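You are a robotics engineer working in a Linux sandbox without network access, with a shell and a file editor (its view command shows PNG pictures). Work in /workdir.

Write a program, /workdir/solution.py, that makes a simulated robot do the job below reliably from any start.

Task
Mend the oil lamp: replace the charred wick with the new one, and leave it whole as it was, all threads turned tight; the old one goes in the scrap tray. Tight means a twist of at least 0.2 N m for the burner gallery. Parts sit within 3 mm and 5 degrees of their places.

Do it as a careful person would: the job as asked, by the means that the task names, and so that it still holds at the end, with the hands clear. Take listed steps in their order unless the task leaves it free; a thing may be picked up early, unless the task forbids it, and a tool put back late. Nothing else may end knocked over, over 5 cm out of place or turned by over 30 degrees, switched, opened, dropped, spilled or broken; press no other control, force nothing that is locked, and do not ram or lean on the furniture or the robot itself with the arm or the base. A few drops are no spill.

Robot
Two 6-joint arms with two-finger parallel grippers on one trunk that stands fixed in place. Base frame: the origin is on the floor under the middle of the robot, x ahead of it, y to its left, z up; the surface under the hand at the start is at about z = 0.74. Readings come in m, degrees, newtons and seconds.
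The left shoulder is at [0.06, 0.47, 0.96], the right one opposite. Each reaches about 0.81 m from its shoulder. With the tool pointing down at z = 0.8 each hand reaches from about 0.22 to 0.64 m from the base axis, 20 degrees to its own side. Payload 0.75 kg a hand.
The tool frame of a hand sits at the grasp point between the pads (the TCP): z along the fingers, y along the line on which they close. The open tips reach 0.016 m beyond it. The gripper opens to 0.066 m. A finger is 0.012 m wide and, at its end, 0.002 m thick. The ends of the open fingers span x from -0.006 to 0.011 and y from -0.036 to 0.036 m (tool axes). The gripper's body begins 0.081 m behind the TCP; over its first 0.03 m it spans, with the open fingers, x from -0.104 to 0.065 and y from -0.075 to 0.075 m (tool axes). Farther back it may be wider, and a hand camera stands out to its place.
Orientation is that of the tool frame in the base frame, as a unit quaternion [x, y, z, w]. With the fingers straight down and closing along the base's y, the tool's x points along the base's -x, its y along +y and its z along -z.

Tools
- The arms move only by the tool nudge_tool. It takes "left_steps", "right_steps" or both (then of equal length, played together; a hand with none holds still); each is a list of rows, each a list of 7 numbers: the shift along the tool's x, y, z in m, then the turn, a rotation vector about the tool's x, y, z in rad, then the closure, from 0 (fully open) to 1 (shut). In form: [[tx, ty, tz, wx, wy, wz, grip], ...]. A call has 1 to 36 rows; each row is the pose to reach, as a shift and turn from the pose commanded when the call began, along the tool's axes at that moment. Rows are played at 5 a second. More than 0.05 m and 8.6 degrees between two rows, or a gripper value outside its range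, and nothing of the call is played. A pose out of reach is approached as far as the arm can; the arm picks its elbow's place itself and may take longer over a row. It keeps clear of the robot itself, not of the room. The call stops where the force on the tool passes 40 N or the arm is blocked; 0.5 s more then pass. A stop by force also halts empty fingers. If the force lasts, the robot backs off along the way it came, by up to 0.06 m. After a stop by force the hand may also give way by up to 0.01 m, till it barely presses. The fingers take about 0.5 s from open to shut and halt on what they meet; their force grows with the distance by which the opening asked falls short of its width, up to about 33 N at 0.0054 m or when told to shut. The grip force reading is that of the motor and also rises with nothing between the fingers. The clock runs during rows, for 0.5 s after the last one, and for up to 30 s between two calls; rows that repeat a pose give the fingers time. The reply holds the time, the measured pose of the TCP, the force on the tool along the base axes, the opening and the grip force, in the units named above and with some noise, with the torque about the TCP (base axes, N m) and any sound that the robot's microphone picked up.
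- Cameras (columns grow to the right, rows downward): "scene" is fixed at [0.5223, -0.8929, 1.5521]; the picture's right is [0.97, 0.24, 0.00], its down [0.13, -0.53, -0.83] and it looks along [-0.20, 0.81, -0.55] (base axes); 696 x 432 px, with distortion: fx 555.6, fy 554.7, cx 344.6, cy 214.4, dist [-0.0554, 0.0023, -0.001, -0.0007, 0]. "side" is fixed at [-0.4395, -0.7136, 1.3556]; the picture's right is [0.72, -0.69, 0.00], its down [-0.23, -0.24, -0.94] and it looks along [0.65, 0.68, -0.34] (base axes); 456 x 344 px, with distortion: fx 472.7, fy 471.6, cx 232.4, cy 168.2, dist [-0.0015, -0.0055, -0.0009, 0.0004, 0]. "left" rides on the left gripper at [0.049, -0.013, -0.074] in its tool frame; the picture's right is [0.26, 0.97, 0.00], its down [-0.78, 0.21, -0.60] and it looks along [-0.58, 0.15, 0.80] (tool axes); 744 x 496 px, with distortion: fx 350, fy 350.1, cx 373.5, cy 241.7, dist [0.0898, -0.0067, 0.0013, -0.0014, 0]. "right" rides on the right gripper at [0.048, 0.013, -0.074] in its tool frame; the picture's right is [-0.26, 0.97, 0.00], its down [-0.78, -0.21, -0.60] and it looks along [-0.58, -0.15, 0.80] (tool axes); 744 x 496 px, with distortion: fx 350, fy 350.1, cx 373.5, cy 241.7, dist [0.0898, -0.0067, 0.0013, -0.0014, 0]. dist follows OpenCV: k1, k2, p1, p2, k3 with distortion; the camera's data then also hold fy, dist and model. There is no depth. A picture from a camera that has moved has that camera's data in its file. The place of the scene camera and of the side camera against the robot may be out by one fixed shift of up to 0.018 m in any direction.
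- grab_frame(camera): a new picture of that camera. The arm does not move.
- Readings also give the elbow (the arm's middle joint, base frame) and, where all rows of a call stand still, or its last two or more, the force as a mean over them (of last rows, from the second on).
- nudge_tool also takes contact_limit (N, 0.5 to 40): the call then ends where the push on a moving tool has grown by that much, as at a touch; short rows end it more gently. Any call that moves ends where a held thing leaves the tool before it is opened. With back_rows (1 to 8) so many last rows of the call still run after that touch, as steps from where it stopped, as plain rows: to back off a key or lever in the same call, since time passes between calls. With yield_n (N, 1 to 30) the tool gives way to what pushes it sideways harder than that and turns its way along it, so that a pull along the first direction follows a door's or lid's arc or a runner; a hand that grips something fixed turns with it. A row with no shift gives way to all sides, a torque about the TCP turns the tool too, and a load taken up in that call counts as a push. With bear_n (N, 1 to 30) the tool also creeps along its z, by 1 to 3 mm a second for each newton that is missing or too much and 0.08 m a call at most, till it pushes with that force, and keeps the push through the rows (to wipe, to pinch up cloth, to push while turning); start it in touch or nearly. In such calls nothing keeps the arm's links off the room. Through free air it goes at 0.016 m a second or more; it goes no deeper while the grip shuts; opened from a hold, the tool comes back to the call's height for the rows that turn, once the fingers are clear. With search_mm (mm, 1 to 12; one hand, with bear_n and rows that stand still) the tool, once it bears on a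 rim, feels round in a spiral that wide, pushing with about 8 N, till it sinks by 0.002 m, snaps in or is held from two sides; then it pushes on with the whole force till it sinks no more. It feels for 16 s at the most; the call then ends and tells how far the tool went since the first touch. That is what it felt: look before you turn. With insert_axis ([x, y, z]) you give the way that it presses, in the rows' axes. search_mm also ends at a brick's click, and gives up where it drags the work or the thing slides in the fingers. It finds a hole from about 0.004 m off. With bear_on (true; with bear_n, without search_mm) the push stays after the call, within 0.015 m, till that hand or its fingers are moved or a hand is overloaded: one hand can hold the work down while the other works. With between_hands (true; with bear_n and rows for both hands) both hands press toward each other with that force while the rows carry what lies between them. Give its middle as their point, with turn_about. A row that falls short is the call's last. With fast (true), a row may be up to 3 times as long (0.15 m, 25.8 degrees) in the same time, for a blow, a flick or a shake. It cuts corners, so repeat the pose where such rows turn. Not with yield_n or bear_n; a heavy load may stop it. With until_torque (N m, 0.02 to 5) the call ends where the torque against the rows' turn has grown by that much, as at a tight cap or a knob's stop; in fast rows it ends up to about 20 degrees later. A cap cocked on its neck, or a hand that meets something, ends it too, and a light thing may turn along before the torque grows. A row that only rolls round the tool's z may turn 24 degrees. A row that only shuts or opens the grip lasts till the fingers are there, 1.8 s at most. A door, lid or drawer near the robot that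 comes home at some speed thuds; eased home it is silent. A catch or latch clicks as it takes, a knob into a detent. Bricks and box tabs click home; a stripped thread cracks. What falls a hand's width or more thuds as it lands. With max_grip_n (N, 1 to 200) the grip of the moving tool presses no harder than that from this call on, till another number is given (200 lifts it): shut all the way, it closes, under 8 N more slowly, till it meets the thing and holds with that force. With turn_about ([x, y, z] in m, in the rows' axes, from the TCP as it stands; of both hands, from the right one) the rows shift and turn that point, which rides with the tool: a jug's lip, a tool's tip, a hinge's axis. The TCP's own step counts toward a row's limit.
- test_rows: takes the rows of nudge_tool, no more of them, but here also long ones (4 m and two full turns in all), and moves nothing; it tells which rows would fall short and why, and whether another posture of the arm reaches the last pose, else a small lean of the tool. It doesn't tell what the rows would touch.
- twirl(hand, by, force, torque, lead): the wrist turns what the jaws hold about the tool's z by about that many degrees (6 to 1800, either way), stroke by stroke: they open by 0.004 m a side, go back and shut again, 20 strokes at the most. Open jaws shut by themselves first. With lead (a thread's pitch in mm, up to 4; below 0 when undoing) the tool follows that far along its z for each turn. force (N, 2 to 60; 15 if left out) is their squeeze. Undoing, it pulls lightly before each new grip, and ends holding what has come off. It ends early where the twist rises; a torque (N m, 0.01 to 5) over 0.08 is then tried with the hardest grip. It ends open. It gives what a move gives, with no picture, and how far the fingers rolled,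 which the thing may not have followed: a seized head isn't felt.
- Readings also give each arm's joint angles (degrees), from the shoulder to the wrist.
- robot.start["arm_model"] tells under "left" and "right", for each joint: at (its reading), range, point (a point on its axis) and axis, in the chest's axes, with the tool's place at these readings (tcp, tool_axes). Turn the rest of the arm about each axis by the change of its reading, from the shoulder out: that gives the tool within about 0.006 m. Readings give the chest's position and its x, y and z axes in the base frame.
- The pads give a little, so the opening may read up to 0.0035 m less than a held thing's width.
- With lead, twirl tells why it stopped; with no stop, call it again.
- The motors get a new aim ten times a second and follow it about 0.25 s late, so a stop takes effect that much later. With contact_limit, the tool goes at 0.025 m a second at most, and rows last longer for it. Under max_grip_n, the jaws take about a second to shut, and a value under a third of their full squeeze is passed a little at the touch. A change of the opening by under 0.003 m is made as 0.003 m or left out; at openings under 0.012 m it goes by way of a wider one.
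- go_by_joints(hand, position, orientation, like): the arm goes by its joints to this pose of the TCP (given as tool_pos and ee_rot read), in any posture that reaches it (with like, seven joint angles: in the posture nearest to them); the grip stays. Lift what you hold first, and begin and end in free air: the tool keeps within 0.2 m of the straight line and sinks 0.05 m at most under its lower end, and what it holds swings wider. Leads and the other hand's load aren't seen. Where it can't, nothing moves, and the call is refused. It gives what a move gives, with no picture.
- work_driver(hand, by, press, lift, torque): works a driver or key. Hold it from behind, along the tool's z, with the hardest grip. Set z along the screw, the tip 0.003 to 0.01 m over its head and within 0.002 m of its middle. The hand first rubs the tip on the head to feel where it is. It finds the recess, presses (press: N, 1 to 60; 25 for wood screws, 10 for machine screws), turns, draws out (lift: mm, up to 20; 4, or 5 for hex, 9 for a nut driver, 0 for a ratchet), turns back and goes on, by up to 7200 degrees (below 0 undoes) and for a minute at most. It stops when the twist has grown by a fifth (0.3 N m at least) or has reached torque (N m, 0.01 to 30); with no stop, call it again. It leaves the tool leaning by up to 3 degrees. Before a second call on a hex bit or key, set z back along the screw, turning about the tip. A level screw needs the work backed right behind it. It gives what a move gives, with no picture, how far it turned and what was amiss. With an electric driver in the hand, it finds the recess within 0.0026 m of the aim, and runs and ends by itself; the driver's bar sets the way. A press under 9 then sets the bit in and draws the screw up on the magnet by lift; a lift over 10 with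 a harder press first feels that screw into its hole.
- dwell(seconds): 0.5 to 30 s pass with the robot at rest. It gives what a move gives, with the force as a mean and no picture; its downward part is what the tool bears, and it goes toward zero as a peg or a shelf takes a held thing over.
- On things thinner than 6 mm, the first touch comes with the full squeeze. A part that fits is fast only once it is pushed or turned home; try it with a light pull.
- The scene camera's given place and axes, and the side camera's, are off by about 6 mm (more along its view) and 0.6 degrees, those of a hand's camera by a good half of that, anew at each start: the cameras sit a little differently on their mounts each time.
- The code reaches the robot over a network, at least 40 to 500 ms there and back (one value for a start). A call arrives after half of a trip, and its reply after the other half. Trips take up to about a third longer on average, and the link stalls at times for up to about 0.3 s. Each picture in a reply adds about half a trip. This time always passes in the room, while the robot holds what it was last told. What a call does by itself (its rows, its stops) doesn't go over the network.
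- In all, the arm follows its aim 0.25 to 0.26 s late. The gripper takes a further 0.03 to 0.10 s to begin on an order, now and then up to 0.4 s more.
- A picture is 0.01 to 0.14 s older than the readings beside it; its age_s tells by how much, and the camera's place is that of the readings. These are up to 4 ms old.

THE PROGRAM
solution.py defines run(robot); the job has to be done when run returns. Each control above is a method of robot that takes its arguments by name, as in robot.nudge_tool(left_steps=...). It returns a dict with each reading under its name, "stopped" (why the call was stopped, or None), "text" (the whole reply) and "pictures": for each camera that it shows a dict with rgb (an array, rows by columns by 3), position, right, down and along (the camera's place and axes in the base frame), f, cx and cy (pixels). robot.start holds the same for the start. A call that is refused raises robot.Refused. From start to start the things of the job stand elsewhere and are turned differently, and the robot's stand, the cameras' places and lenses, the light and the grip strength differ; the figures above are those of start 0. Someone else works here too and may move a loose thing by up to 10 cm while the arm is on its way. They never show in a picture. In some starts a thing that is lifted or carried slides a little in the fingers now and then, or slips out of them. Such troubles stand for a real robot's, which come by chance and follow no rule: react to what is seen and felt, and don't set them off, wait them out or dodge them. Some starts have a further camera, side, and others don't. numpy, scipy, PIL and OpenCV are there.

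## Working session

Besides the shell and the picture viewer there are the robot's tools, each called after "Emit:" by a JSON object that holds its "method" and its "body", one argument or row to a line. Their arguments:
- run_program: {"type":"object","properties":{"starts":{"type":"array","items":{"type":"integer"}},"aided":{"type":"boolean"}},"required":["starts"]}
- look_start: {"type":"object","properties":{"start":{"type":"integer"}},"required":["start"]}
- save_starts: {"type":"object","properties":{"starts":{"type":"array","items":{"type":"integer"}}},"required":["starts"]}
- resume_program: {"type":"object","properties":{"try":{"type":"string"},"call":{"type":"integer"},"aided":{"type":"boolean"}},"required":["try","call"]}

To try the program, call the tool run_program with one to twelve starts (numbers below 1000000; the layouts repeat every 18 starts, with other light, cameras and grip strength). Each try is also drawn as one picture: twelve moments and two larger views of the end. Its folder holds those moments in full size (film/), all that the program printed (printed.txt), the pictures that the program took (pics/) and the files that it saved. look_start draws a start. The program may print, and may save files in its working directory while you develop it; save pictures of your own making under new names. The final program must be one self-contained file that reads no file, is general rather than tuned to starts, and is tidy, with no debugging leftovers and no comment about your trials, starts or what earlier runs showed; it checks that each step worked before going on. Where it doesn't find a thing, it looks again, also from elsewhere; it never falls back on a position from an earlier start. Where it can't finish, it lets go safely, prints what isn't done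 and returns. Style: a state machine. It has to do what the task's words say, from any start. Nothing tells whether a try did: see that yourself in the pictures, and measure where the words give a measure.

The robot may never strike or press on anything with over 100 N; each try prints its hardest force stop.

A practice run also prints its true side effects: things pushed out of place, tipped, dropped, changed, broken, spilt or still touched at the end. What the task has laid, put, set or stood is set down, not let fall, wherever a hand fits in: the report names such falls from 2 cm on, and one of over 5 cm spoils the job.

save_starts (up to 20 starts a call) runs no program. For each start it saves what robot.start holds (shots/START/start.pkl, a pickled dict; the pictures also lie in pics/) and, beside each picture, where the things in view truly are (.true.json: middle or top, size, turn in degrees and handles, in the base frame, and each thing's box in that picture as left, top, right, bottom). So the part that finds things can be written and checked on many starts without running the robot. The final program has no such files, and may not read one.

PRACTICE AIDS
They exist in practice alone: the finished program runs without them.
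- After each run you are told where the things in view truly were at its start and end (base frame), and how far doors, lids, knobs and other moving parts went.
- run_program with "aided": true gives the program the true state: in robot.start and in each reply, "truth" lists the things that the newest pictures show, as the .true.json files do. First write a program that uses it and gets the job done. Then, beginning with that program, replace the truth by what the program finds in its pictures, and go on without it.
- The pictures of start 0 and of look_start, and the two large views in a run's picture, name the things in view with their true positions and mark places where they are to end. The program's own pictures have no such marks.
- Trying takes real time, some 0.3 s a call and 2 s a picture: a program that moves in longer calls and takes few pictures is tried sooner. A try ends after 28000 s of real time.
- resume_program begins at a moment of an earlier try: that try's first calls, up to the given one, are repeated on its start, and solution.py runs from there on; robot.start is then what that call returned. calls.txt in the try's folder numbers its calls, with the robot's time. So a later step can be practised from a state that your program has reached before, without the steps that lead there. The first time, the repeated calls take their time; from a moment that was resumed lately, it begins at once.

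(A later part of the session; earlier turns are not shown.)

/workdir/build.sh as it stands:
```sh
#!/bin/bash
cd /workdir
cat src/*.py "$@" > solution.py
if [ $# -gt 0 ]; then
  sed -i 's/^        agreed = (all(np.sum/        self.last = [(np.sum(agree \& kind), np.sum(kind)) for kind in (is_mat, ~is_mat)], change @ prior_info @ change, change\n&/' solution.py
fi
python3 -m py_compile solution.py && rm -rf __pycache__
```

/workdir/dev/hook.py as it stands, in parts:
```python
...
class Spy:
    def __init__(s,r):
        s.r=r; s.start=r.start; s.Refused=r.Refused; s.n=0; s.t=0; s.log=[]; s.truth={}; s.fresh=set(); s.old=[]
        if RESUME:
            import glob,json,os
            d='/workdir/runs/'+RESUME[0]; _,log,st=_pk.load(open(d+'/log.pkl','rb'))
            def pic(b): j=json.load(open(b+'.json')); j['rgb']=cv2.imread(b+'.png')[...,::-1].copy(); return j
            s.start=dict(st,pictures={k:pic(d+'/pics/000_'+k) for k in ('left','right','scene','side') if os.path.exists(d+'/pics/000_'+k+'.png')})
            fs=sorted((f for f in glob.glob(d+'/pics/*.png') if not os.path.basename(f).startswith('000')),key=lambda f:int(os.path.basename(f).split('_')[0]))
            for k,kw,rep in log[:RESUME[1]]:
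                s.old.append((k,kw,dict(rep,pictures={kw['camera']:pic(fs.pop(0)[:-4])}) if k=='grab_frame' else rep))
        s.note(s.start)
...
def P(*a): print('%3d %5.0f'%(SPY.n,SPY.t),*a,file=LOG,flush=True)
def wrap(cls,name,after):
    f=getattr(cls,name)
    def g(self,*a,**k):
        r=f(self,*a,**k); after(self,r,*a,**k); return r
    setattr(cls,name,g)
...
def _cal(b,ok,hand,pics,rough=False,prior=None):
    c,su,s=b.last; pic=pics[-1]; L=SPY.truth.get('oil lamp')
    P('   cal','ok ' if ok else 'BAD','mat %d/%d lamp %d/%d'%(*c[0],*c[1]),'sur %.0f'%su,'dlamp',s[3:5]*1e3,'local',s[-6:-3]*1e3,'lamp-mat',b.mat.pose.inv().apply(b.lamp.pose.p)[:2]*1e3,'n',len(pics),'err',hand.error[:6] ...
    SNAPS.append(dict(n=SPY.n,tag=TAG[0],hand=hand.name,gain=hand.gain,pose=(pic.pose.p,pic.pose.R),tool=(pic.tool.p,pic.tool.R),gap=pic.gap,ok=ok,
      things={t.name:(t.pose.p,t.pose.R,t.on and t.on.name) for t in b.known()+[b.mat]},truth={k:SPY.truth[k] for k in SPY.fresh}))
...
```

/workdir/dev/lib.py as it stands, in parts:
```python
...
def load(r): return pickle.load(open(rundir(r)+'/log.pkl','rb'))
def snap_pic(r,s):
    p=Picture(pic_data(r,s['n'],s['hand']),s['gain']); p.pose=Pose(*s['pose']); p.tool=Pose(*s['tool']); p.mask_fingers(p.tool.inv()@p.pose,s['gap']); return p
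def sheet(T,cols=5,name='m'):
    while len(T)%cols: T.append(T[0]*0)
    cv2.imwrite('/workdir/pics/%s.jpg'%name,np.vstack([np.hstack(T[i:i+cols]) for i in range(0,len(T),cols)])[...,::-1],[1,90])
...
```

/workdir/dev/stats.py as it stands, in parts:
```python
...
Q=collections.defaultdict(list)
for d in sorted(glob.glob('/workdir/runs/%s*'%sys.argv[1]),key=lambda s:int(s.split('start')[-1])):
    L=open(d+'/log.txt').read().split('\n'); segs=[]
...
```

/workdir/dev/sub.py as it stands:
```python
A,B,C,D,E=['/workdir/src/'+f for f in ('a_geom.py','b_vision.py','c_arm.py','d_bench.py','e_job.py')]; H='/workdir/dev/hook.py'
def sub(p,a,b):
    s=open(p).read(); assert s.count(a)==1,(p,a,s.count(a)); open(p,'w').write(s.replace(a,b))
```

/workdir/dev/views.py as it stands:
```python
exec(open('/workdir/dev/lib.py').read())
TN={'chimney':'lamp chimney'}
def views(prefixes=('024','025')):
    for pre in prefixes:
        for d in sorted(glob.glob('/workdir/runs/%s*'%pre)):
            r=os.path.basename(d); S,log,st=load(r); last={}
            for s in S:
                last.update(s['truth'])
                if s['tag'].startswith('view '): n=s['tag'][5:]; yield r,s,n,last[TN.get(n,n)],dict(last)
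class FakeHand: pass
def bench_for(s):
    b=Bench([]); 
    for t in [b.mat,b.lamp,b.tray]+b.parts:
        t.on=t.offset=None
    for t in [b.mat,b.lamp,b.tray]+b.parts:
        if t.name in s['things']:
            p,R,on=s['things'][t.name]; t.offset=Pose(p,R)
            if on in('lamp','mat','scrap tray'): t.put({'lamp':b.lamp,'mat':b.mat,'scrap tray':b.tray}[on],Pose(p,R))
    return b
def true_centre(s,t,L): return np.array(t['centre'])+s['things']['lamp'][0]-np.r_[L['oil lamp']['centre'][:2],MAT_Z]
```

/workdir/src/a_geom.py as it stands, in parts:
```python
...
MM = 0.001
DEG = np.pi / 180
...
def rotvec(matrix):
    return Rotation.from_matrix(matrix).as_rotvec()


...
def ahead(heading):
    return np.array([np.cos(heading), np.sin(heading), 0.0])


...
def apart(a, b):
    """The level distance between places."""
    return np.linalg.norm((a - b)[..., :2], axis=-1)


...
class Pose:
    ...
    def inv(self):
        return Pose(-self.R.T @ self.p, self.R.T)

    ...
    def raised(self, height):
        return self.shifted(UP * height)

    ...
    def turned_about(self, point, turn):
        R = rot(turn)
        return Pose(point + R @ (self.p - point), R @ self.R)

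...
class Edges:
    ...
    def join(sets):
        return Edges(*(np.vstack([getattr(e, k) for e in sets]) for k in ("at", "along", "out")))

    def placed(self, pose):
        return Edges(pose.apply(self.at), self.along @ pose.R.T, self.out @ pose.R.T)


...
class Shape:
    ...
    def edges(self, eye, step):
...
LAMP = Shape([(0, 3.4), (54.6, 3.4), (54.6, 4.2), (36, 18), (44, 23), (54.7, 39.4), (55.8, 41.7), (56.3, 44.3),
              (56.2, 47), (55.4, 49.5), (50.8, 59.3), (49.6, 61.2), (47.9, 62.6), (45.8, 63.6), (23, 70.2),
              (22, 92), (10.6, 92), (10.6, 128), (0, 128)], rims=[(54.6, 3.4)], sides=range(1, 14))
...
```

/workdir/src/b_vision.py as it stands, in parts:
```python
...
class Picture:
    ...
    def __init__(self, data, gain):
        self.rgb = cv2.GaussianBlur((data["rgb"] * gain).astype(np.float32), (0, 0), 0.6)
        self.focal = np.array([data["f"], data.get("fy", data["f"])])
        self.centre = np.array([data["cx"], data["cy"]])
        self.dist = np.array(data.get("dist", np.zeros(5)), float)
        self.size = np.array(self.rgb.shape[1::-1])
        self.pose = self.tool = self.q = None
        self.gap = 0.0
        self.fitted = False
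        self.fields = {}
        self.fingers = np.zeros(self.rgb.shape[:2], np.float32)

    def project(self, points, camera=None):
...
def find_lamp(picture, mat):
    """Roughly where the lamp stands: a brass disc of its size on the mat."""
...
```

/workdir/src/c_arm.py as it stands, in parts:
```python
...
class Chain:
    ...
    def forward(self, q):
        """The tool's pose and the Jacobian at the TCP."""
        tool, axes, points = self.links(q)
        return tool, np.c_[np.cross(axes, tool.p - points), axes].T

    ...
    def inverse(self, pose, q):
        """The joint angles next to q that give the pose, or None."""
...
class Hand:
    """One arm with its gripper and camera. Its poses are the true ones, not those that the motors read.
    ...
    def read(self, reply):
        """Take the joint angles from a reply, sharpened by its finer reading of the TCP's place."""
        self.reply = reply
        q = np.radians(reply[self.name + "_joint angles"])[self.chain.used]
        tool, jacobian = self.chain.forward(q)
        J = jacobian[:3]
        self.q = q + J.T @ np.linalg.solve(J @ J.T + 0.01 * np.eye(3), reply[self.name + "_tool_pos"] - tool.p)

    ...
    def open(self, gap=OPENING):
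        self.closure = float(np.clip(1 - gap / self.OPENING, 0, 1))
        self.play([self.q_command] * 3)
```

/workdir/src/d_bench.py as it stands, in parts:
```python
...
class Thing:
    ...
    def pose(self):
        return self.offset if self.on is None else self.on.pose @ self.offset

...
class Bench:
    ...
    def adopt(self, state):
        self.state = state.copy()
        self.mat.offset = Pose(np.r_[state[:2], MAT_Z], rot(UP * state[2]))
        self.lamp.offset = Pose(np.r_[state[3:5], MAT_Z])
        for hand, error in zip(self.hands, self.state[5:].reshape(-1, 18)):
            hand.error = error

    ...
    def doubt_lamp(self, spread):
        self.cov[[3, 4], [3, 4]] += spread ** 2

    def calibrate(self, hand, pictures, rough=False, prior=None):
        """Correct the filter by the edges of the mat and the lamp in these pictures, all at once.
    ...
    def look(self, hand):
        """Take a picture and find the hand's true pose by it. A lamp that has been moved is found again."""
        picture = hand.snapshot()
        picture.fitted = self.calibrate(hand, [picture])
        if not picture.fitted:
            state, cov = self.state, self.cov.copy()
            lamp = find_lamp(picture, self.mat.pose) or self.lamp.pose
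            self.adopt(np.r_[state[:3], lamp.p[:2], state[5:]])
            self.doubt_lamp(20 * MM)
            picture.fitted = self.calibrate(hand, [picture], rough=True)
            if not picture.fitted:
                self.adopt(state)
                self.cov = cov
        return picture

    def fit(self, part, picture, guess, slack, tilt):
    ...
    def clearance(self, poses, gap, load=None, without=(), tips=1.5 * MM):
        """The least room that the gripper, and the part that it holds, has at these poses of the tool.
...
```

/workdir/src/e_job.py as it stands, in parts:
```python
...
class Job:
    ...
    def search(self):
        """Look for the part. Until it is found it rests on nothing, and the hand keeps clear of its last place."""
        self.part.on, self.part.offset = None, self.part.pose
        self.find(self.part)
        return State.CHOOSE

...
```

```bash
cd /workdir; W=200 dev/lg 026_start16 44 72; python3 - <<'EOF'
exec(open('/workdir/dev/lib.py').read())
S,log,st=load('026_start16')
T=[]
for n in (57,66):
    s=[s for s in S if s['n']==n]
    if not s: continue
    s=s[0]; p=snap_pic('026_start16',s); im=np.clip(p.rgb,0,255).astype(np.uint8).copy()
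    L=Pose(*s['things']['lamp'][:2]); e=LAMP.edges(p.pose.p-L.p,1.5*MM).placed(L)
    for u,v in p.project(e.at): cv2.circle(im,(int(u),int(v)),1,(255,0,255),-1)
    T.append(im[::-1,::-1].copy())
    print(s['truth'].get('oil lamp'))
sheet(T,2)
EOF
```

```text
 44 90 go z 146.1 off [-0.83 -0.22 -2.59] 0.18 W [0.69 -0.73 1.60 0.10 0.06 0.01] gap 66.0 
 45 92 go z 134.1 off [-0.11 -0.20 -1.07] 0.16 W [0.58 -1.17 1.82 0.11 0.02 0.02] gap 66.0 
 46 94 go z 122.6 off [0.49 -0.05 0.89] 0.17 W [0.71 -1.08 2.06 0.12 0.07 0.02] gap 66.0 
 47 96 go z 107.8 off [-0.23 0.73 -0.38] 0.21 W [0.89 -0.70 1.93 0.04 0.09 0.01] gap 66.0 
 47 96 lower -> False
 48 98 shut gap 55.9 grip 28.1 W [0.07 -0.39 6.30 0.13 -0.06 -0.05]
 48 98 == unscrew burner gallery left lean 0 -> mat
 49 99 go z 107.2 off [-0.19 -0.08 -0.10] 0.04 W [3.88 -5.28 11.44 -0.06 -0.06 -0.02] gap 55.9 push
 50 100 twist 5 roll 7.8 z 106.4 W [5.10 -4.60 10.60 -0.13 0.09 -0.31] gap 56.2 True
 51 101 twist 10 roll 17.5 z 103.9 W [0.50 -2.90 7.70 0.06 0.07 -0.33] gap 55.1 True
 52 102 twist 10 roll 27.5 z 102.5 W [2.00 -3.40 8.90 -0.04 0.14 -0.39] gap 55.1 True
 53 106 twist 113 roll 140.9 z 102.7 W [7.40 -5.90 8.90 0.11 0.01 -0.09] gap 54.9 True
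 54 107 go z 102.9 off [0.13 0.01 0.19] 0.04 W [-1.20 1.40 -4.30 0.02 -0.05 0.04] gap 54.9 
 56 116 twist -281 roll -139.7 z 102.7 W [-2.20 2.90 -0.70 -0.05 -0.09 -0.01] gap 65.8 True
 57 116 cal BAD mat 18/26 lamp 0/77 sur 0 dlamp [0.05 -0.68] local [0.01 0.02 -0.02] lamp-mat [39.96 0.32] n 1 err 
 57 116 cal BAD mat 23/27 lamp 15/262 sur 1 dlamp [7.50 -5.57] local [0.00 0.00 -0.01] lamp-mat [-89.86 22.82] n 1 err 
 58 118 go z 107.7 off [0.02 0.43 -0.04] 0.38 W [4.76 -5.72 -0.85 0.05 0.04 0.01] gap 65.8 
 59 120 shut gap 55.1 grip 27.7 W [4.63 -4.52 -0.32 0.51 -0.03 -0.04]
 60 122 go z 107.6 off [-0.05 0.09 -0.40] 0.03 W [4.07 -5.34 10.02 -0.12 -0.03 -0.04] gap 55.1 push
 61 129 twist 280 roll 139.2 z 106.3 W [2.00 -4.90 6.30 -0.10 0.09 -0.03] gap 54.9 True
 62 130 go z 106.5 off [0.23 0.07 0.18] 0.09 W [2.10 -3.10 2.80 0.19 0.07 0.01] gap 54.9 
 64 140 twist -279 roll -139.8 z 107.5 W [0.10 -0.20 -0.20 0.01 -0.01 -0.03] gap 65.8 True
 65 140 cal ok mat 24/25 lamp 37/77 sur 2 dlamp [-0.06 2.33] local [0.02 -0.05 0.02] lamp-mat [39.86 2.77] n 1 err 
 66 142 go z 109.7 off [0.09 -0.98 0.38] 0.22 W [3.58 -4.21 -1.47 -0.08 -0.06 0.00] gap 65.8 
 67 143 go z 109.8 off [0.11 -0.46 0.10] 0.10 W [0.74 -1.73 -0.96 -0.01 -0.05 -0.03] gap 65.8 
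 68 145 shut gap 55.6 grip 27.9 W [0.12 0.08 -0.25 0.19 -0.11 0.04]
 69 146 go z 109.4 off [-0.12 0.06 -0.39] 0.02 W [1.40 -2.62 10.24 -0.18 -0.15 0.05] gap 55.6 push
 70 154 twist 280 roll 139.4 z 108.7 W [5.00 -6.60 12.20 0.00 0.12 -0.06] gap 55.1 True
 71 155 go z 108.9 off [0.13 0.01 0.19] 0.04 W [-2.50 3.80 0.00 0.09 0.15 -0.03] gap 55.1 
{'name': 'oil lamp', 'centre': [0.41, 0.081, 0.816], 'size': [0.113, 0.113, 0.128], 'yaw': -85.0, 'tilt': 0, 'foot_top_z': [0.752, 0.88]}
```

View /workdir/pics/m.jpg

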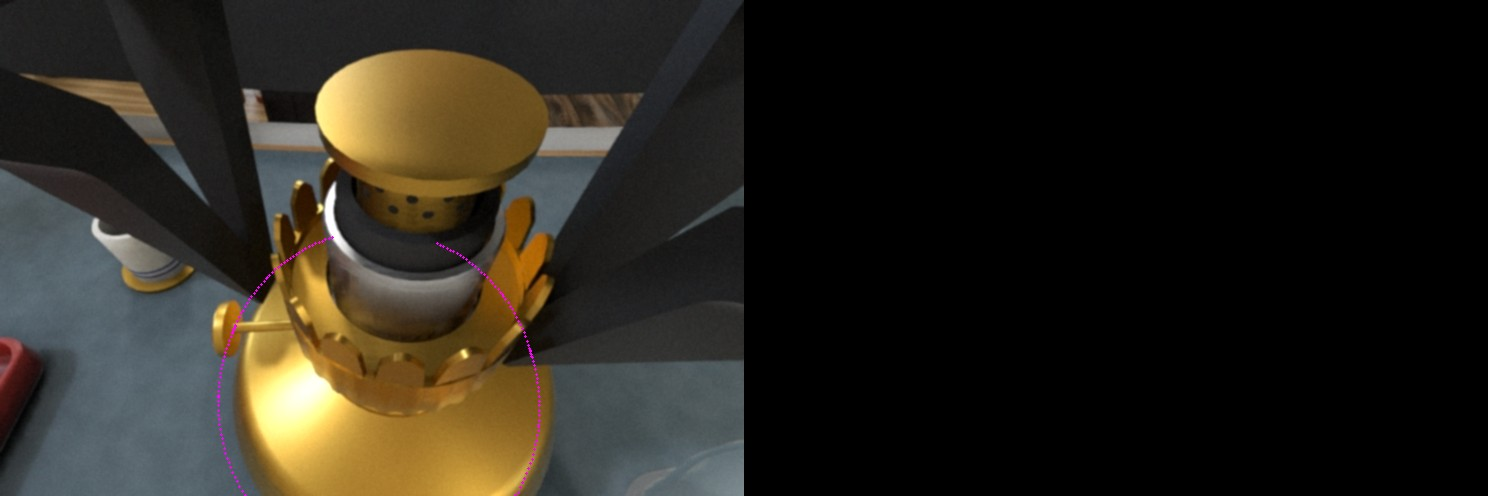

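```bash
cd /workdir; cat > dev/slides.py <<'EOF'
"""slides.py RUNPREFIX : changes of the held part in the tool frame > 1.8 mm, and low fits"""
import sys,glob,os,pickle,numpy as np
for d in sorted(glob.glob('/workdir/runs/%s*'%sys.argv[1]),key=lambda s:int(s.split('start')[-1])):
    S=pickle.load(open(d+'/log.pkl','rb'))[0]; out=[]; prev={}
    for s in S:
        held=[k for k,v in s['things'].items() if v[2] in('left','right')]
        for k in list(prev):
            if k not in held: del prev[k]
        for k in held:
            p=(s['things'][k][0]-s['tool'][0])@s['tool'][1]*1e3; ax=s['things'][k][1][:,2]@s['tool'][1]
            if k in prev and (np.linalg.norm(p-prev[k][0])>1.8): out.append('%s@%d:%s/%.0f'%(k.split()[-1][:4],s['n'],str((p-prev[k][0]).round().astype(int).tolist()).replace(' ',''),np.degrees(np.arccos(min(1,ax@prev[k][1])))))
            prev[k]=p,ax
    print(os.path.basename(d),*out)
EOF
python3 dev/slides.py 026; python3 dev/stats.py 026 q | tail -22; ls runs | sed 's/_start.*//' | uniq -c | tr '\n' ' '
```

```text
026_start6 gall@88:[-1,1,-5]/1 tube@237:[1,0,3]/0
026_start12 tube@130:[0,1,-2]/1 tube@134:[-1,0,3]/1
026_start15 chim@362:[1,0,3]/0
026_start16 gall@92:[2,-1,0]/0
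026_start19
026_start20
026_start25 chim@30:[0,1,2]/0
026_start27 chim@367:[0,1,16]/1
026_start15 wick:4 tube:4 spre:4 gall:3 T0.39>[0.02, -0.01] chim:4 Fmax 17 badcal 0 trouble 0
026_start16 wick:4 tube:4 spre:4 gall:3 T0.37>[0.04, 0.01] chim:4 Fmax 17 badcal 2 trouble 0
026_start19 wick:4 tube:4 spre:6 gall:3 T0.36>[0.0, 0.0] chim:4 Fmax 17 badcal 0 trouble 0
026_start20 wick:4 tube:4 spre:4 gall:3 T0.37>[0.07, -0.03] chim:4 Fmax 16 badcal 0 trouble 0
026_start25 wick:4 tube:4 spre:4 gall:3 T0.37>[0.07, 0.02] chim:4 Fmax 19 badcal 0 trouble 0
026_start27 wick:4 tube:4 spre:4 gall:3 T0.36>[-0.1, 0.04] chim:4 Fmax 18 badcal 0 trouble 0
('grasp', 'burner gallery') [0.72, 0.73, 0.75, 0.76, 0.79, 0.8] n 16
('grasp', 'charred wick') [0.57, 0.59, 0.59, 0.59, 0.61, 0.63] n 8
('grasp', 'chimney') [0.72, 0.74, 0.74, 0.74, 0.75, 0.75] n 16
('grasp', 'flame spreader') [0.76, 0.82, 0.83, 0.83, 0.83, 0.85] n 16
('grasp', 'new wick') [0.73, 0.75, 0.78, 0.79, 0.8, 0.81] n 8
('grasp', 'wick tube') [0.81, 0.81, 0.81, 0.82, 0.82, 0.84] n 16
('insert', 'chimney') [0.74, 0.74, 0.74, 0.74, 0.75, 0.77] n 8
('insert', 'flame spreader') [0.91, 0.92, 0.93, 0.93, 0.94, 0.96] n 8
('insert', 'new wick') [0.68, 0.71, 0.71, 0.72, 0.75, 0.79] n 8
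('insert', 'wick tube') [0.74, 0.78, 0.8, 0.83, 0.85, 0.85] n 8
('set_down', 'burner gallery') [0.79, 0.8, 0.8, 0.81, 0.81, 0.81] n 8
('set_down', 'charred wick') [0.64, 0.7, 0.72, 0.72, 0.74, 0.75] n 8
('set_down', 'chimney') [0.72, 0.78, 0.79, 0.8, 0.8, 0.81] n 8
('set_down', 'flame spreader') [0.85, 0.87, 0.88, 0.89, 0.9, 0.92] n 8
('set_down', 'wick tube') [0.91, 0.91, 0.91, 0.91, 0.92, 0.94] n 8
('tighten', 'burner gallery') [0.76, 0.76, 0.82, 0.83, 0.83, 0.84] n 8
      1 002       1 003       3 004       2 005       1 006       1 007       2 008       2 009       1 010       1 011       1 012       1 013       1 014       6 015       8 016       1 017       1 018      12 019       1 020      12 021       1 022       1 023       2 024      10 025       8 026 
```

```bash
cd /workdir; W=210 dev/lg 026_start27 360 392 | grep -v ' cal '
```

```text
360 659 go z 133.1 off [-0.32 -0.24 1.06] 0.05 W [0.85 -0.38 1.95 0.05 0.09 0.00] gap 56.0 
361 661 go z 119.9 off [0.30 0.39 0.56] 0.21 W [0.70 -0.60 1.77 0.06 0.06 -0.02] gap 56.0 
361 661 lower -> False
362 662 go z 118.8 off [0.66 -0.34 0.48] 0.05 W [0.85 -0.67 1.86 0.07 0.07 -0.04] gap 56.0 
363 664 shut gap 37.8 grip 32.2 W [0.11 0.02 4.52 0.06 -0.15 0.02]
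363 664 == lift chimney left lean 0 -> lamp
364 666 go z 134.3 off [-0.66 0.31 0.89] 0.07 W [0.06 0.69 -3.21 -0.09 -0.08 -0.02] gap 36.1 
365 666 fit chimney q 0.28 d [-0.44 0.15 0.33] axis [0.08 -0.23] rel lamp [50.15 118.35 16.46] in tool [2.63 -0.12 117.82] err [1.15 -0.65 16.46] tilt 0
365 666 fit chimney q 0.29 d [-4.92 -1.11 4.90] axis [0.81 0.31] rel lamp [45.67 117.09 21.03] in tool [5.69 -3.64 113.26] err [-3.33 -1.91 21.03] tilt 0
365 666 fit chimney q 0.49 d [1.27 0.86 -12.45] axis [-1.57 -0.13] rel lamp [51.86 119.06 3.68] in tool [1.55 1.43 130.59] err [2.86 0.06 3.68] tilt 0
365 666 fit chimney q 0.51 d [-3.87 3.90 -13.06] axis [-1.09 -0.01] rel lamp [51.53 118.92 3.19] in tool [1.75 1.13 131.08] err [2.53 -0.08 3.19] tilt 0
365 666 fit chimney q 0.51 d [5.84 -2.39 -13.19] axis [-1.25 -0.07] rel lamp [51.62 118.99 3.12] in tool [1.71 1.23 131.15] err [2.62 -0.01 3.12] tilt 0
365 666 fit chimney q 0.47 d [-9.59 8.24 -13.34] axis [-2.10 -0.11] rel lamp [52.21 119.05 3.54] in tool [1.25 1.61 130.72] err [3.21 0.05 3.54] tilt 0
365 666 fit chimney q 0.41 d [-4.17 -1.96 -13.80] axis [5.92 -2.09] rel lamp [35.22 123.63 3.22] in tool [17.96 -3.92 131.11] err [-13.78 4.63 3.22] tilt 0
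365 666 fit chimney q 0.34 d [2.98 3.17 -12.18] axis [-11.43 4.99] rel lamp [72.70 108.75 6.23] in tool [-21.51 4.29 127.95] err [23.70 -10.25 6.23] tilt 0
365 666 fit chimney q 0.32 d [-6.64 -2.94 -11.80] axis [10.05 -4.61] rel lamp [24.84 127.86 6.86] in tool [28.96 -6.10 127.51] err [-24.16 8.86 6.86] tilt 0
365 666 fit chimney q 0.35 d [9.81 6.79 -9.42] axis [-16.30 5.26] rel lamp [88.84 106.24 11.92] in tool [-36.34 11.08 122.20] err [39.84 -12.76 11.92] tilt 0
365 666 fit chimney q 0.30 d [-6.80 -2.84 -12.33] axis [15.21 -8.06] rel lamp [15.41 134.09 9.36] in tool [40.27 -6.10 125.05] err [-33.59 15.09 9.36] tilt 0
365 666 fit chimney q 0.76 d [0.76 0.82 -5.57] axis [-0.60 -0.04] rel lamp [51.35 119.03 0.56] in tool [1.95 1.12 133.71] err [2.35 0.03 0.56] tilt 0
365 666 fit chimney q 0.78 d [1.11 1.00 2.39] axis [-0.73 -0.12] rel lamp [51.70 119.20 0.52] in tool [1.75 1.46 133.75] err [2.70 0.20 0.52] tilt 0
365 666 fit chimney q 0.76 d [0.72 0.82 10.42] axis [-0.58 -0.03] rel lamp [51.31 119.02 0.55] in tool [1.97 1.09 133.72] err [2.31 0.02 0.55] tilt 0
365 666 == insert chimney left lean 0 -> lamp
366 675 go z 295.0 off [1.25 -0.62 -0.44] 0.17 W [4.92 -5.81 1.58 0.10 0.14 -0.02] gap 36.1 
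367 675 fit chimney q 0.68 d [-0.35 -0.62 -0.03] axis [0.24 0.32] rel lamp [0.23 -1.93 161.71] in tool [1.51 0.79 133.78] err [0.23 0.07 0.71] tilt 0
367 675 fit chimney q 0.69 d [-0.28 -0.58 -0.02] axis [0.21 0.30] rel lamp [0.30 -1.89 161.71] in tool [1.50 0.87 133.78] err [0.30 0.11 0.71] tilt 0
368 677 go z 285.8 off [0.59 -0.52 -0.22] 0.11 W [5.10 -5.69 1.42 0.12 0.11 -0.03] gap 36.1 
369 679 go z 277.1 off [0.32 -0.53 0.48] 0.21 W [5.00 -5.56 0.97 0.09 0.06 0.02] gap 36.1 
370 681 go z 267.1 off [-0.53 -0.50 -0.12] 0.26 W [4.80 -5.46 0.86 0.05 0.05 0.00] gap 36.1 
371 683 go z 258.8 off [-0.06 -0.50 1.03] 0.32 W [4.43 -5.17 0.29 0.07 0.11 0.02] gap 36.1 
371 683 lower -> False
372 683 fit chimney q 0.70 d [0.01 0.52 -0.02] axis [0.15 0.03] rel lamp [-0.54 -0.10 125.25] in tool [1.90 1.13 133.80] err [0.46 -0.10 0.25] tilt 0
372 683 fit chimney q 0.70 d [0.01 0.52 -0.02] axis [0.15 0.03] rel lamp [-0.54 -0.10 125.25] in tool [1.90 1.14 133.80] err [0.46 -0.10 0.25] tilt 0
373 685 go z 258.9 off [0.22 -0.28 -0.11] 0.16 W [-0.46 0.15 -1.87 -0.06 -0.02 0.02] gap 36.1 
374 686 go z 256.0 off [0.75 0.11 0.13] 0.27 W [2.21 -2.68 0.90 0.08 0.09 0.01] gap 36.1 
375 688 go z 250.0 off [-0.12 0.23 -2.76] 0.21 W [0.76 -1.30 1.13 0.03 0.06 0.03] gap 36.1 
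376 689 go z 249.6 off [0.38 -0.52 -0.03] 0.04 W [3.33 -3.82 0.04 0.08 0.05 0.02] gap 36.1 
376 689 lower -> False
377 691 go z 246.0 off [0.40 -0.10 0.83] 0.13 W [4.16 -5.27 0.48 0.10 0.03 0.03] gap 36.1 
378 693 go z 242.1 off [0.52 0.22 1.35] 0.19 W [1.68 -2.48 0.97 0.04 0.04 0.00] gap 36.1 
378 693 lower -> False
379 694 go z 238.5 off [0.29 0.12 -1.13] 0.17 W [-1.03 0.67 3.20 -0.07 -0.06 0.00] gap 36.1 
380 696 go z 238.3 off [0.26 0.15 1.15] 0.04 W [3.48 -4.09 1.18 0.04 0.11 -0.05] gap 36.1 
381 697 go z 238.4 off [0.47 0.27 3.64] 0.34 W [2.04 -2.08 9.13 0.16 0.19 0.02] gap 36.1 
381 697 lower -> True
382 697 fit chimney q 0.70 d [-1.04 0.56 0.12] axis [0.07 0.04] rel lamp [0.74 -0.24 104.74] in tool [3.00 0.71 133.69] err [0.74 -0.24 0.74] tilt 0
382 697 fit chimney q 0.69 d [-1.05 0.55 0.12] axis [0.07 0.04] rel lamp [0.72 -0.24 104.74] in tool [3.00 0.70 133.69] err [0.72 -0.24 0.74] tilt 0
383 699 go z 238.4 off [0.09 -0.47 -0.05] 0.06 W [0.10 0.50 3.00 0.06 0.23 0.03] gap 36.1 
385 702 go z 276.1 off [1.00 0.41 2.05] 0.32 W [-1.13 1.39 -2.86 -0.11 -0.10 0.00] gap 52.1 
387 704 fit chimney q 0.74 d [0.96 -0.33 0.78] axis [0.04 0.04] rel lamp [0.96 -0.33 104.78] err [0.96 -0.33 0.78] tilt 0
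387 704 == choose left lean 0 -> lamp
387 704 == finish chimney left lean 0 -> lamp
387 704 == recover chimney left lean 0 -> lamp
388 705 go z 276.9 off [0.18 -0.04 0.00] 0.16 W [1.20 -1.70 1.20 0.09 0.10 0.01] gap 65.9 
390 709 go z 304.1 off [1.05 -0.15 -2.81] 0.07 W [-3.26 4.25 -2.31 -0.09 -0.06 -0.01] gap 65.9 
392 715 go z 321.4 off [-2.26 -2.73 1.37] 0.30 W [3.53 -1.01 1.38 -0.06 -0.08 0.01] gap 65.9 
```

```bash
cd /workdir; cat > /tmp/t4.py <<'EOF'
import sys,glob,os,re
for pre in ('019','020','021','024','025','026'):
  for d in sorted(glob.glob('/workdir/runs/%s*'%pre),key=lambda s:int(s.split('start')[-1])):
    if not os.path.exists(d+'/log.txt'): continue
    L=open(d+'/log.txt').read().split('\n'); out=[]
    for i,l in enumerate(L):
        m=re.search(r'shut gap (\S+) grip (\S+)',l)
        if m and 35<float(m[1])<41:
            z=[re.search(r'go z (\S+)',x)[1] for x in L[max(0,i-6):i] if 'go z' in x][-1:]
            gaps=[]
            for x in L[i+1:i+80]:
                g=re.search(r'gap (\S+)',x)
                if g:
                    if float(g[1])>45: break
                    if not gaps or abs(float(g[1])-gaps[-1][0])>0.25: gaps.append((float(g[1]),re.search(r'z (\S+)',x)[1]))
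            out.append('[z%s g%s F%s: %s]'%(z and z[0],m[1],m[2],' '.join('%s@%s'%g for g in gaps[:4])))
    print(os.path.basename(d),*out)
EOF
python3 /tmp/t4.py
```

```text
019_start2 [z223.3 g38.0 F21.8: 38.0@222.6 0.0@313.3] [z224.2 g37.7 F22.3: 37.7@223.1] [z117.5 g38.0 F21.9: 38.0@132.2]
019_start7 [z221.6 g38.0 F30.7: 38.0@221.8] [z119.6 g37.6 F30.6: 37.6@134.8]
019_start9 [z221.5 g38.0 F32.6: 38.0@221.2] [z118.2 g37.8 F32.3: 37.8@132.4]
019_start10 [z220.4 g38.2 F32.2: 38.2@220.8] [z118.4 g37.6 F33.0: 37.6@134.8]
019_start11 [z222.3 g37.6 F32.6: 37.6@222.4] [z118.7 g37.6 F33.0: 37.6@133.7]
019_start12 [z222.5 g38.2 F21.1: 38.2@223.0 37.1@277.5 0.0@313.7]
019_start13 [z223.6 g38.0 F28.7: 38.0@223.5 37.6@119.0] [z118.1 g38.0 F29.1: 38.0@132.7 37.6@278.1]
019_start15 [z223.0 g37.7 F32.5: 37.7@222.3 0.0@279.8]
019_start16 [z222.2 g38.2 F28.6: 38.2@222.8] [z117.4 g38.0 F27.9: 38.0@132.9]
019_start17 [z221.7 g38.2 F33.0: 38.2@221.5] [z119.1 g37.8 F32.7: 37.8@132.6]
019_start19 [z223.0 g38.2 F26.5: 38.2@223.0] [z119.2 g38.1 F27.3: 37.9@132.4 0.0@202.8]
019_start20 [z225.1 g37.8 F25.0: 37.8@225.5]
020_start15
021_start0 [z223.8 g37.9 F32.9: 37.9@220.7]
021_start1 [z223.1 g38.4 F22.9: 38.4@223.0 37.6@170.6 37.1@179.5 36.7@182.1]
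021_start2 [z221.5 g38.0 F21.7: 38.0@221.9 37.4@178.6 37.1@182.8 36.2@183.7]
021_start3 [z222.4 g37.9 F31.4: 37.9@222.6]
021_start4
021_start7
021_start9 [z223.7 g38.0 F33.2: 38.0@223.2]
021_start12 [z221.9 g38.3 F20.8: 38.3@221.8 37.3@177.7]
021_start13 [z223.3 g38.0 F29.2: 38.0@222.8 37.6@177.4]
021_start15 [z224.0 g37.7 F32.2: 37.7@223.8]
021_start19 [z223.0 g38.2 F27.0: 38.2@222.9 37.2@169.5]
021_start20
024_start21 [z223.2 g38.0 F32.9: 38.0@223.1 43.9@156.7]
024_start22 [z222.6 g38.1 F33.7: 38.1@222.4]
025_start23 [z223.2 g38.1 F27.4: 38.1@222.5 44.1@165.6]
025_start24 [z223.2 g38.4 F33.3: 38.4@223.5]
025_start25
025_start26 [z222.6 g37.8 F33.3: 37.8@222.6]
025_start27
025_start28 [z222.0 g37.9 F33.2: 37.9@222.2]
025_start29 [z221.6 g37.8 F33.2: 37.8@221.2 43.6@179.0]
025_start30 [z222.9 g38.1 F27.0: 38.1@222.9 44.1@152.3]
025_start31 [z223.0 g38.2 F23.1: 38.2@222.9 37.9@180.2 43.9@180.6]
025_start32 [z220.7 g37.8 F32.6: 37.8@221.5 43.8@191.8]
026_start6 [z224.0 g38.4 F33.4: 38.4@223.8] [z118.1 g38.4 F32.7: 38.4@131.9]
026_start12 [z222.8 g38.2 F20.4: 38.2@222.6] [z119.4 g38.2 F21.2: 38.0@133.2]
026_start15 [z223.3 g37.7 F32.1: 37.7@223.0] [z118.7 g37.7 F31.7: 37.7@132.9 37.1@278.9]
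026_start16 [z222.3 g38.2 F28.1: 38.2@222.2] [z118.1 g38.0 F27.6: 38.0@133.3]
026_start19 [z223.1 g38.4 F27.0: 38.4@222.6 38.1@117.9] [z118.4 g38.1 F27.1: 38.1@132.2]
026_start20 [z222.8 g38.2 F24.6: 38.2@221.3] [z118.6 g38.0 F25.4: 38.0@132.3]
026_start25 [z221.0 g38.2 F33.4: 38.2@221.3 37.7@224.4] [z118.4 g38.0 F32.8: 38.0@132.8 37.7@240.7]
026_start27 [z222.9 g37.8 F32.9: 37.8@223.0] [z118.8 g37.8 F32.2: 36.1@134.3]
```

```bash
cd /workdir; python3 - <<'EOF'
exec(open('/workdir/dev/sub.py').read())
sub(D,'''        if not picture.fitted:
            state, cov = self.state, self.cov.copy()
            lamp = find_lamp(picture, self.mat.pose) or self.lamp.pose
            self.adopt(np.r_[state[:3], lamp.p[:2], state[5:]])
            self.doubt_lamp(20 * MM)
            picture.fitted = self.calibrate(hand, [picture], rough=True)
            if not picture.fitted:
                self.adopt(state)
                self.cov = cov
        return picture
''','''        if self.calibrate(hand, [picture]):
            return picture
        state, cov = self.state, self.cov.copy()
        for lamp in filter(None, [self.lamp.pose, find_lamp(picture, self.mat.pose)]):
            self.adopt(np.r_[state[:3], lamp.p[:2], state[5:]])
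            self.doubt_lamp(20 * MM)
            if self.calibrate(hand, [picture], rough=True):
                break
            self.adopt(state)
            self.cov = cov.copy()
        return picture
''')
sub(D,'''        picture.fitted = self.calibrate(hand, [picture])
''','')
sub(B,'''        self.fitted = False
''','')
EOF
grep -n fitted src/*.py dev/hook.py dev/views.py; grep -n "left the tool" runs/025_start25/log.txt | cut -c1-300; W=150 dev/lg 025_start25 20 32 | grep -v cal | tail -12
cat > dev/x6.py <<'EOF'

# ---- dev only: let the held part fall on the way, as a slip-out would
DROP=dict(rng=None,plan=None,carry=-1,at=None,seen=set())
DROP_P=globals().get('DROP_P') or {}
def _th(j,r):
    D=DROP; key=(j.part.name,j.origin is j.bench.lamp)
    if D['rng'] is None: D['rng']=np.random.default_rng(int(abs(SPY.start['left_tool_pos'][0]*1e4)+abs(SPY.start['right_tool_pos'][1]*1e5))+DROP_SEED); D['n']=0
    rng=D['rng']
    if key not in D['seen']:
        D['seen'].add(key); D['plan']=None
        if rng.random()<DROP_P.get(key,0.3) and D['n']<3: D['plan']=(rng.uniform(0.025,0.07),rng.uniform(0.02,0.1) if rng.random()<0.4 else 0)
    D['at']=j.hand.chain.forward(j.hand.q_command)[0].p
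wrap(Job,'take_hold',_th)
_play=Hand.play
def _dropping(h,cmds,**k):
    D=DROP
    if D['plan'] and h.closure==1 and JOB.bench.load(h) and TAG[0].split()[0] in('lift','insert','set_down'):
        up,far=D['plan']; ps=[h.chain.forward(q)[0] for q in cmds]
        hit=[i for i,p in enumerate(ps) if (apart(p.p,D['at'])>far if far else p.p[2]-D['at'][2]>up or apart(p.p,D['at'])>0.02)]
        if hit:
            i=hit[0]; D['plan']=None; D['n']+=1; rng=D['rng']
            if i: _play(h,cmds[:i])
            free=JOB.bench.clearance([h.pose],h.gap,JOB.part)>0.002
            g=ps[i].turned_about(ps[i].p,ahead(rng.random()*6.28)*rng.uniform(0,7 if free else 2)*DEG); q=h.chain.inverse(g,cmds[i]); s=h.command.inv()@g
            n=int(max(np.linalg.norm(s.p)/0.04,np.linalg.norm(rotvec(s.R))/0.13))+1
            row=lambda c,f=1:[*map(float,s.p*f),*map(float,rotvec(s.R)*f),float(c)]; c=max(0,1-(h.gap+0.005)/0.066)
            h.read(SPY.nudge_tool(**{h.name+'_steps':[row(1,(a+1)/n) for a in range(n)]+[row(c)]*3+[[*row(c)[:6],c]]}))
            h.command,h.q_command=g,q; lift=h.chain.inverse(g.raised(0.03),q); h.closure=c
            if lift is not None: _play(h,[(q+lift)/2,lift])
            h.closure=1.0; _play(h,[h.q_command]*4); SPY.dwell(seconds=2); P('DROPPED',JOB.part.name,'foot at',(JOB.part.pose.p-JOB.bench.lamp.pose.p)*1e3)
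            print('DROPPED',JOB.part.name,'call',SPY.n)
            h.reply=dict(h.reply,stopped='the held thing left the tool'); return False
    return _play(h,cmds,**k)
Hand.play=_dropping
EOF
echo "DROP_SEED=0; DROP_P={('chimney',True):0.5}" > /tmp/cfg.py; ./build.sh dev/hook.py /tmp/cfg.py dev/x6.py
```

```text
42: 25    58 [nudge_tool] stopped in row 34 (left hand): the held thing left the tool; the commanded pose is now the measured one ['heard: thud', 'stopped in row 34 (left hand): the held thing left the tool; the commanded pose is now the measured one']
 20 45 go z 44.9 off [0.70 -0.47 -0.88] 0.06 W [1.33 -1.50 1.74 0.08 0.02 0.00] gap 45.0 
 21 46 go z 33.0 off [-0.11 -0.25 -0.80] 0.27 W [0.90 -1.68 1.44 0.05 0.05 0.01] gap 45.0 
 21 46 lower -> False
 22 48 shut gap 27.2 grip 33.1 W [3.02 -4.65 9.37 0.29 0.31 -0.01]
 22 48 == lift new wick left lean 0 -> mat
 23 50 go z 47.0 off [0.50 0.15 0.30] 0.12 W [-0.21 0.67 -2.59 -0.08 -0.06 -0.02] gap 27.2 
 24 50 fit new wick q 0.71 d [0.17 0.40 -0.06] axis [0.63 -0.19] rel lamp [33.25 -125.05 14.75] in tool [1.79 0.37 31.93] err [-1.75 -0.05 -0.25] tilt
 24 50 fit new wick q 0.72 d [0.16 0.40 -0.14] axis [0.74 -0.28] rel lamp [33.24 -125.05 14.67] in tool [1.80 0.36 32.01] err [-1.76 -0.05 -0.33] tilt
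 25 58 [nudge_tool] stopped in row 34 (left hand): the held thing left the tool; the commanded pose is now the measured one ['heard: thud', 'stopped i
```

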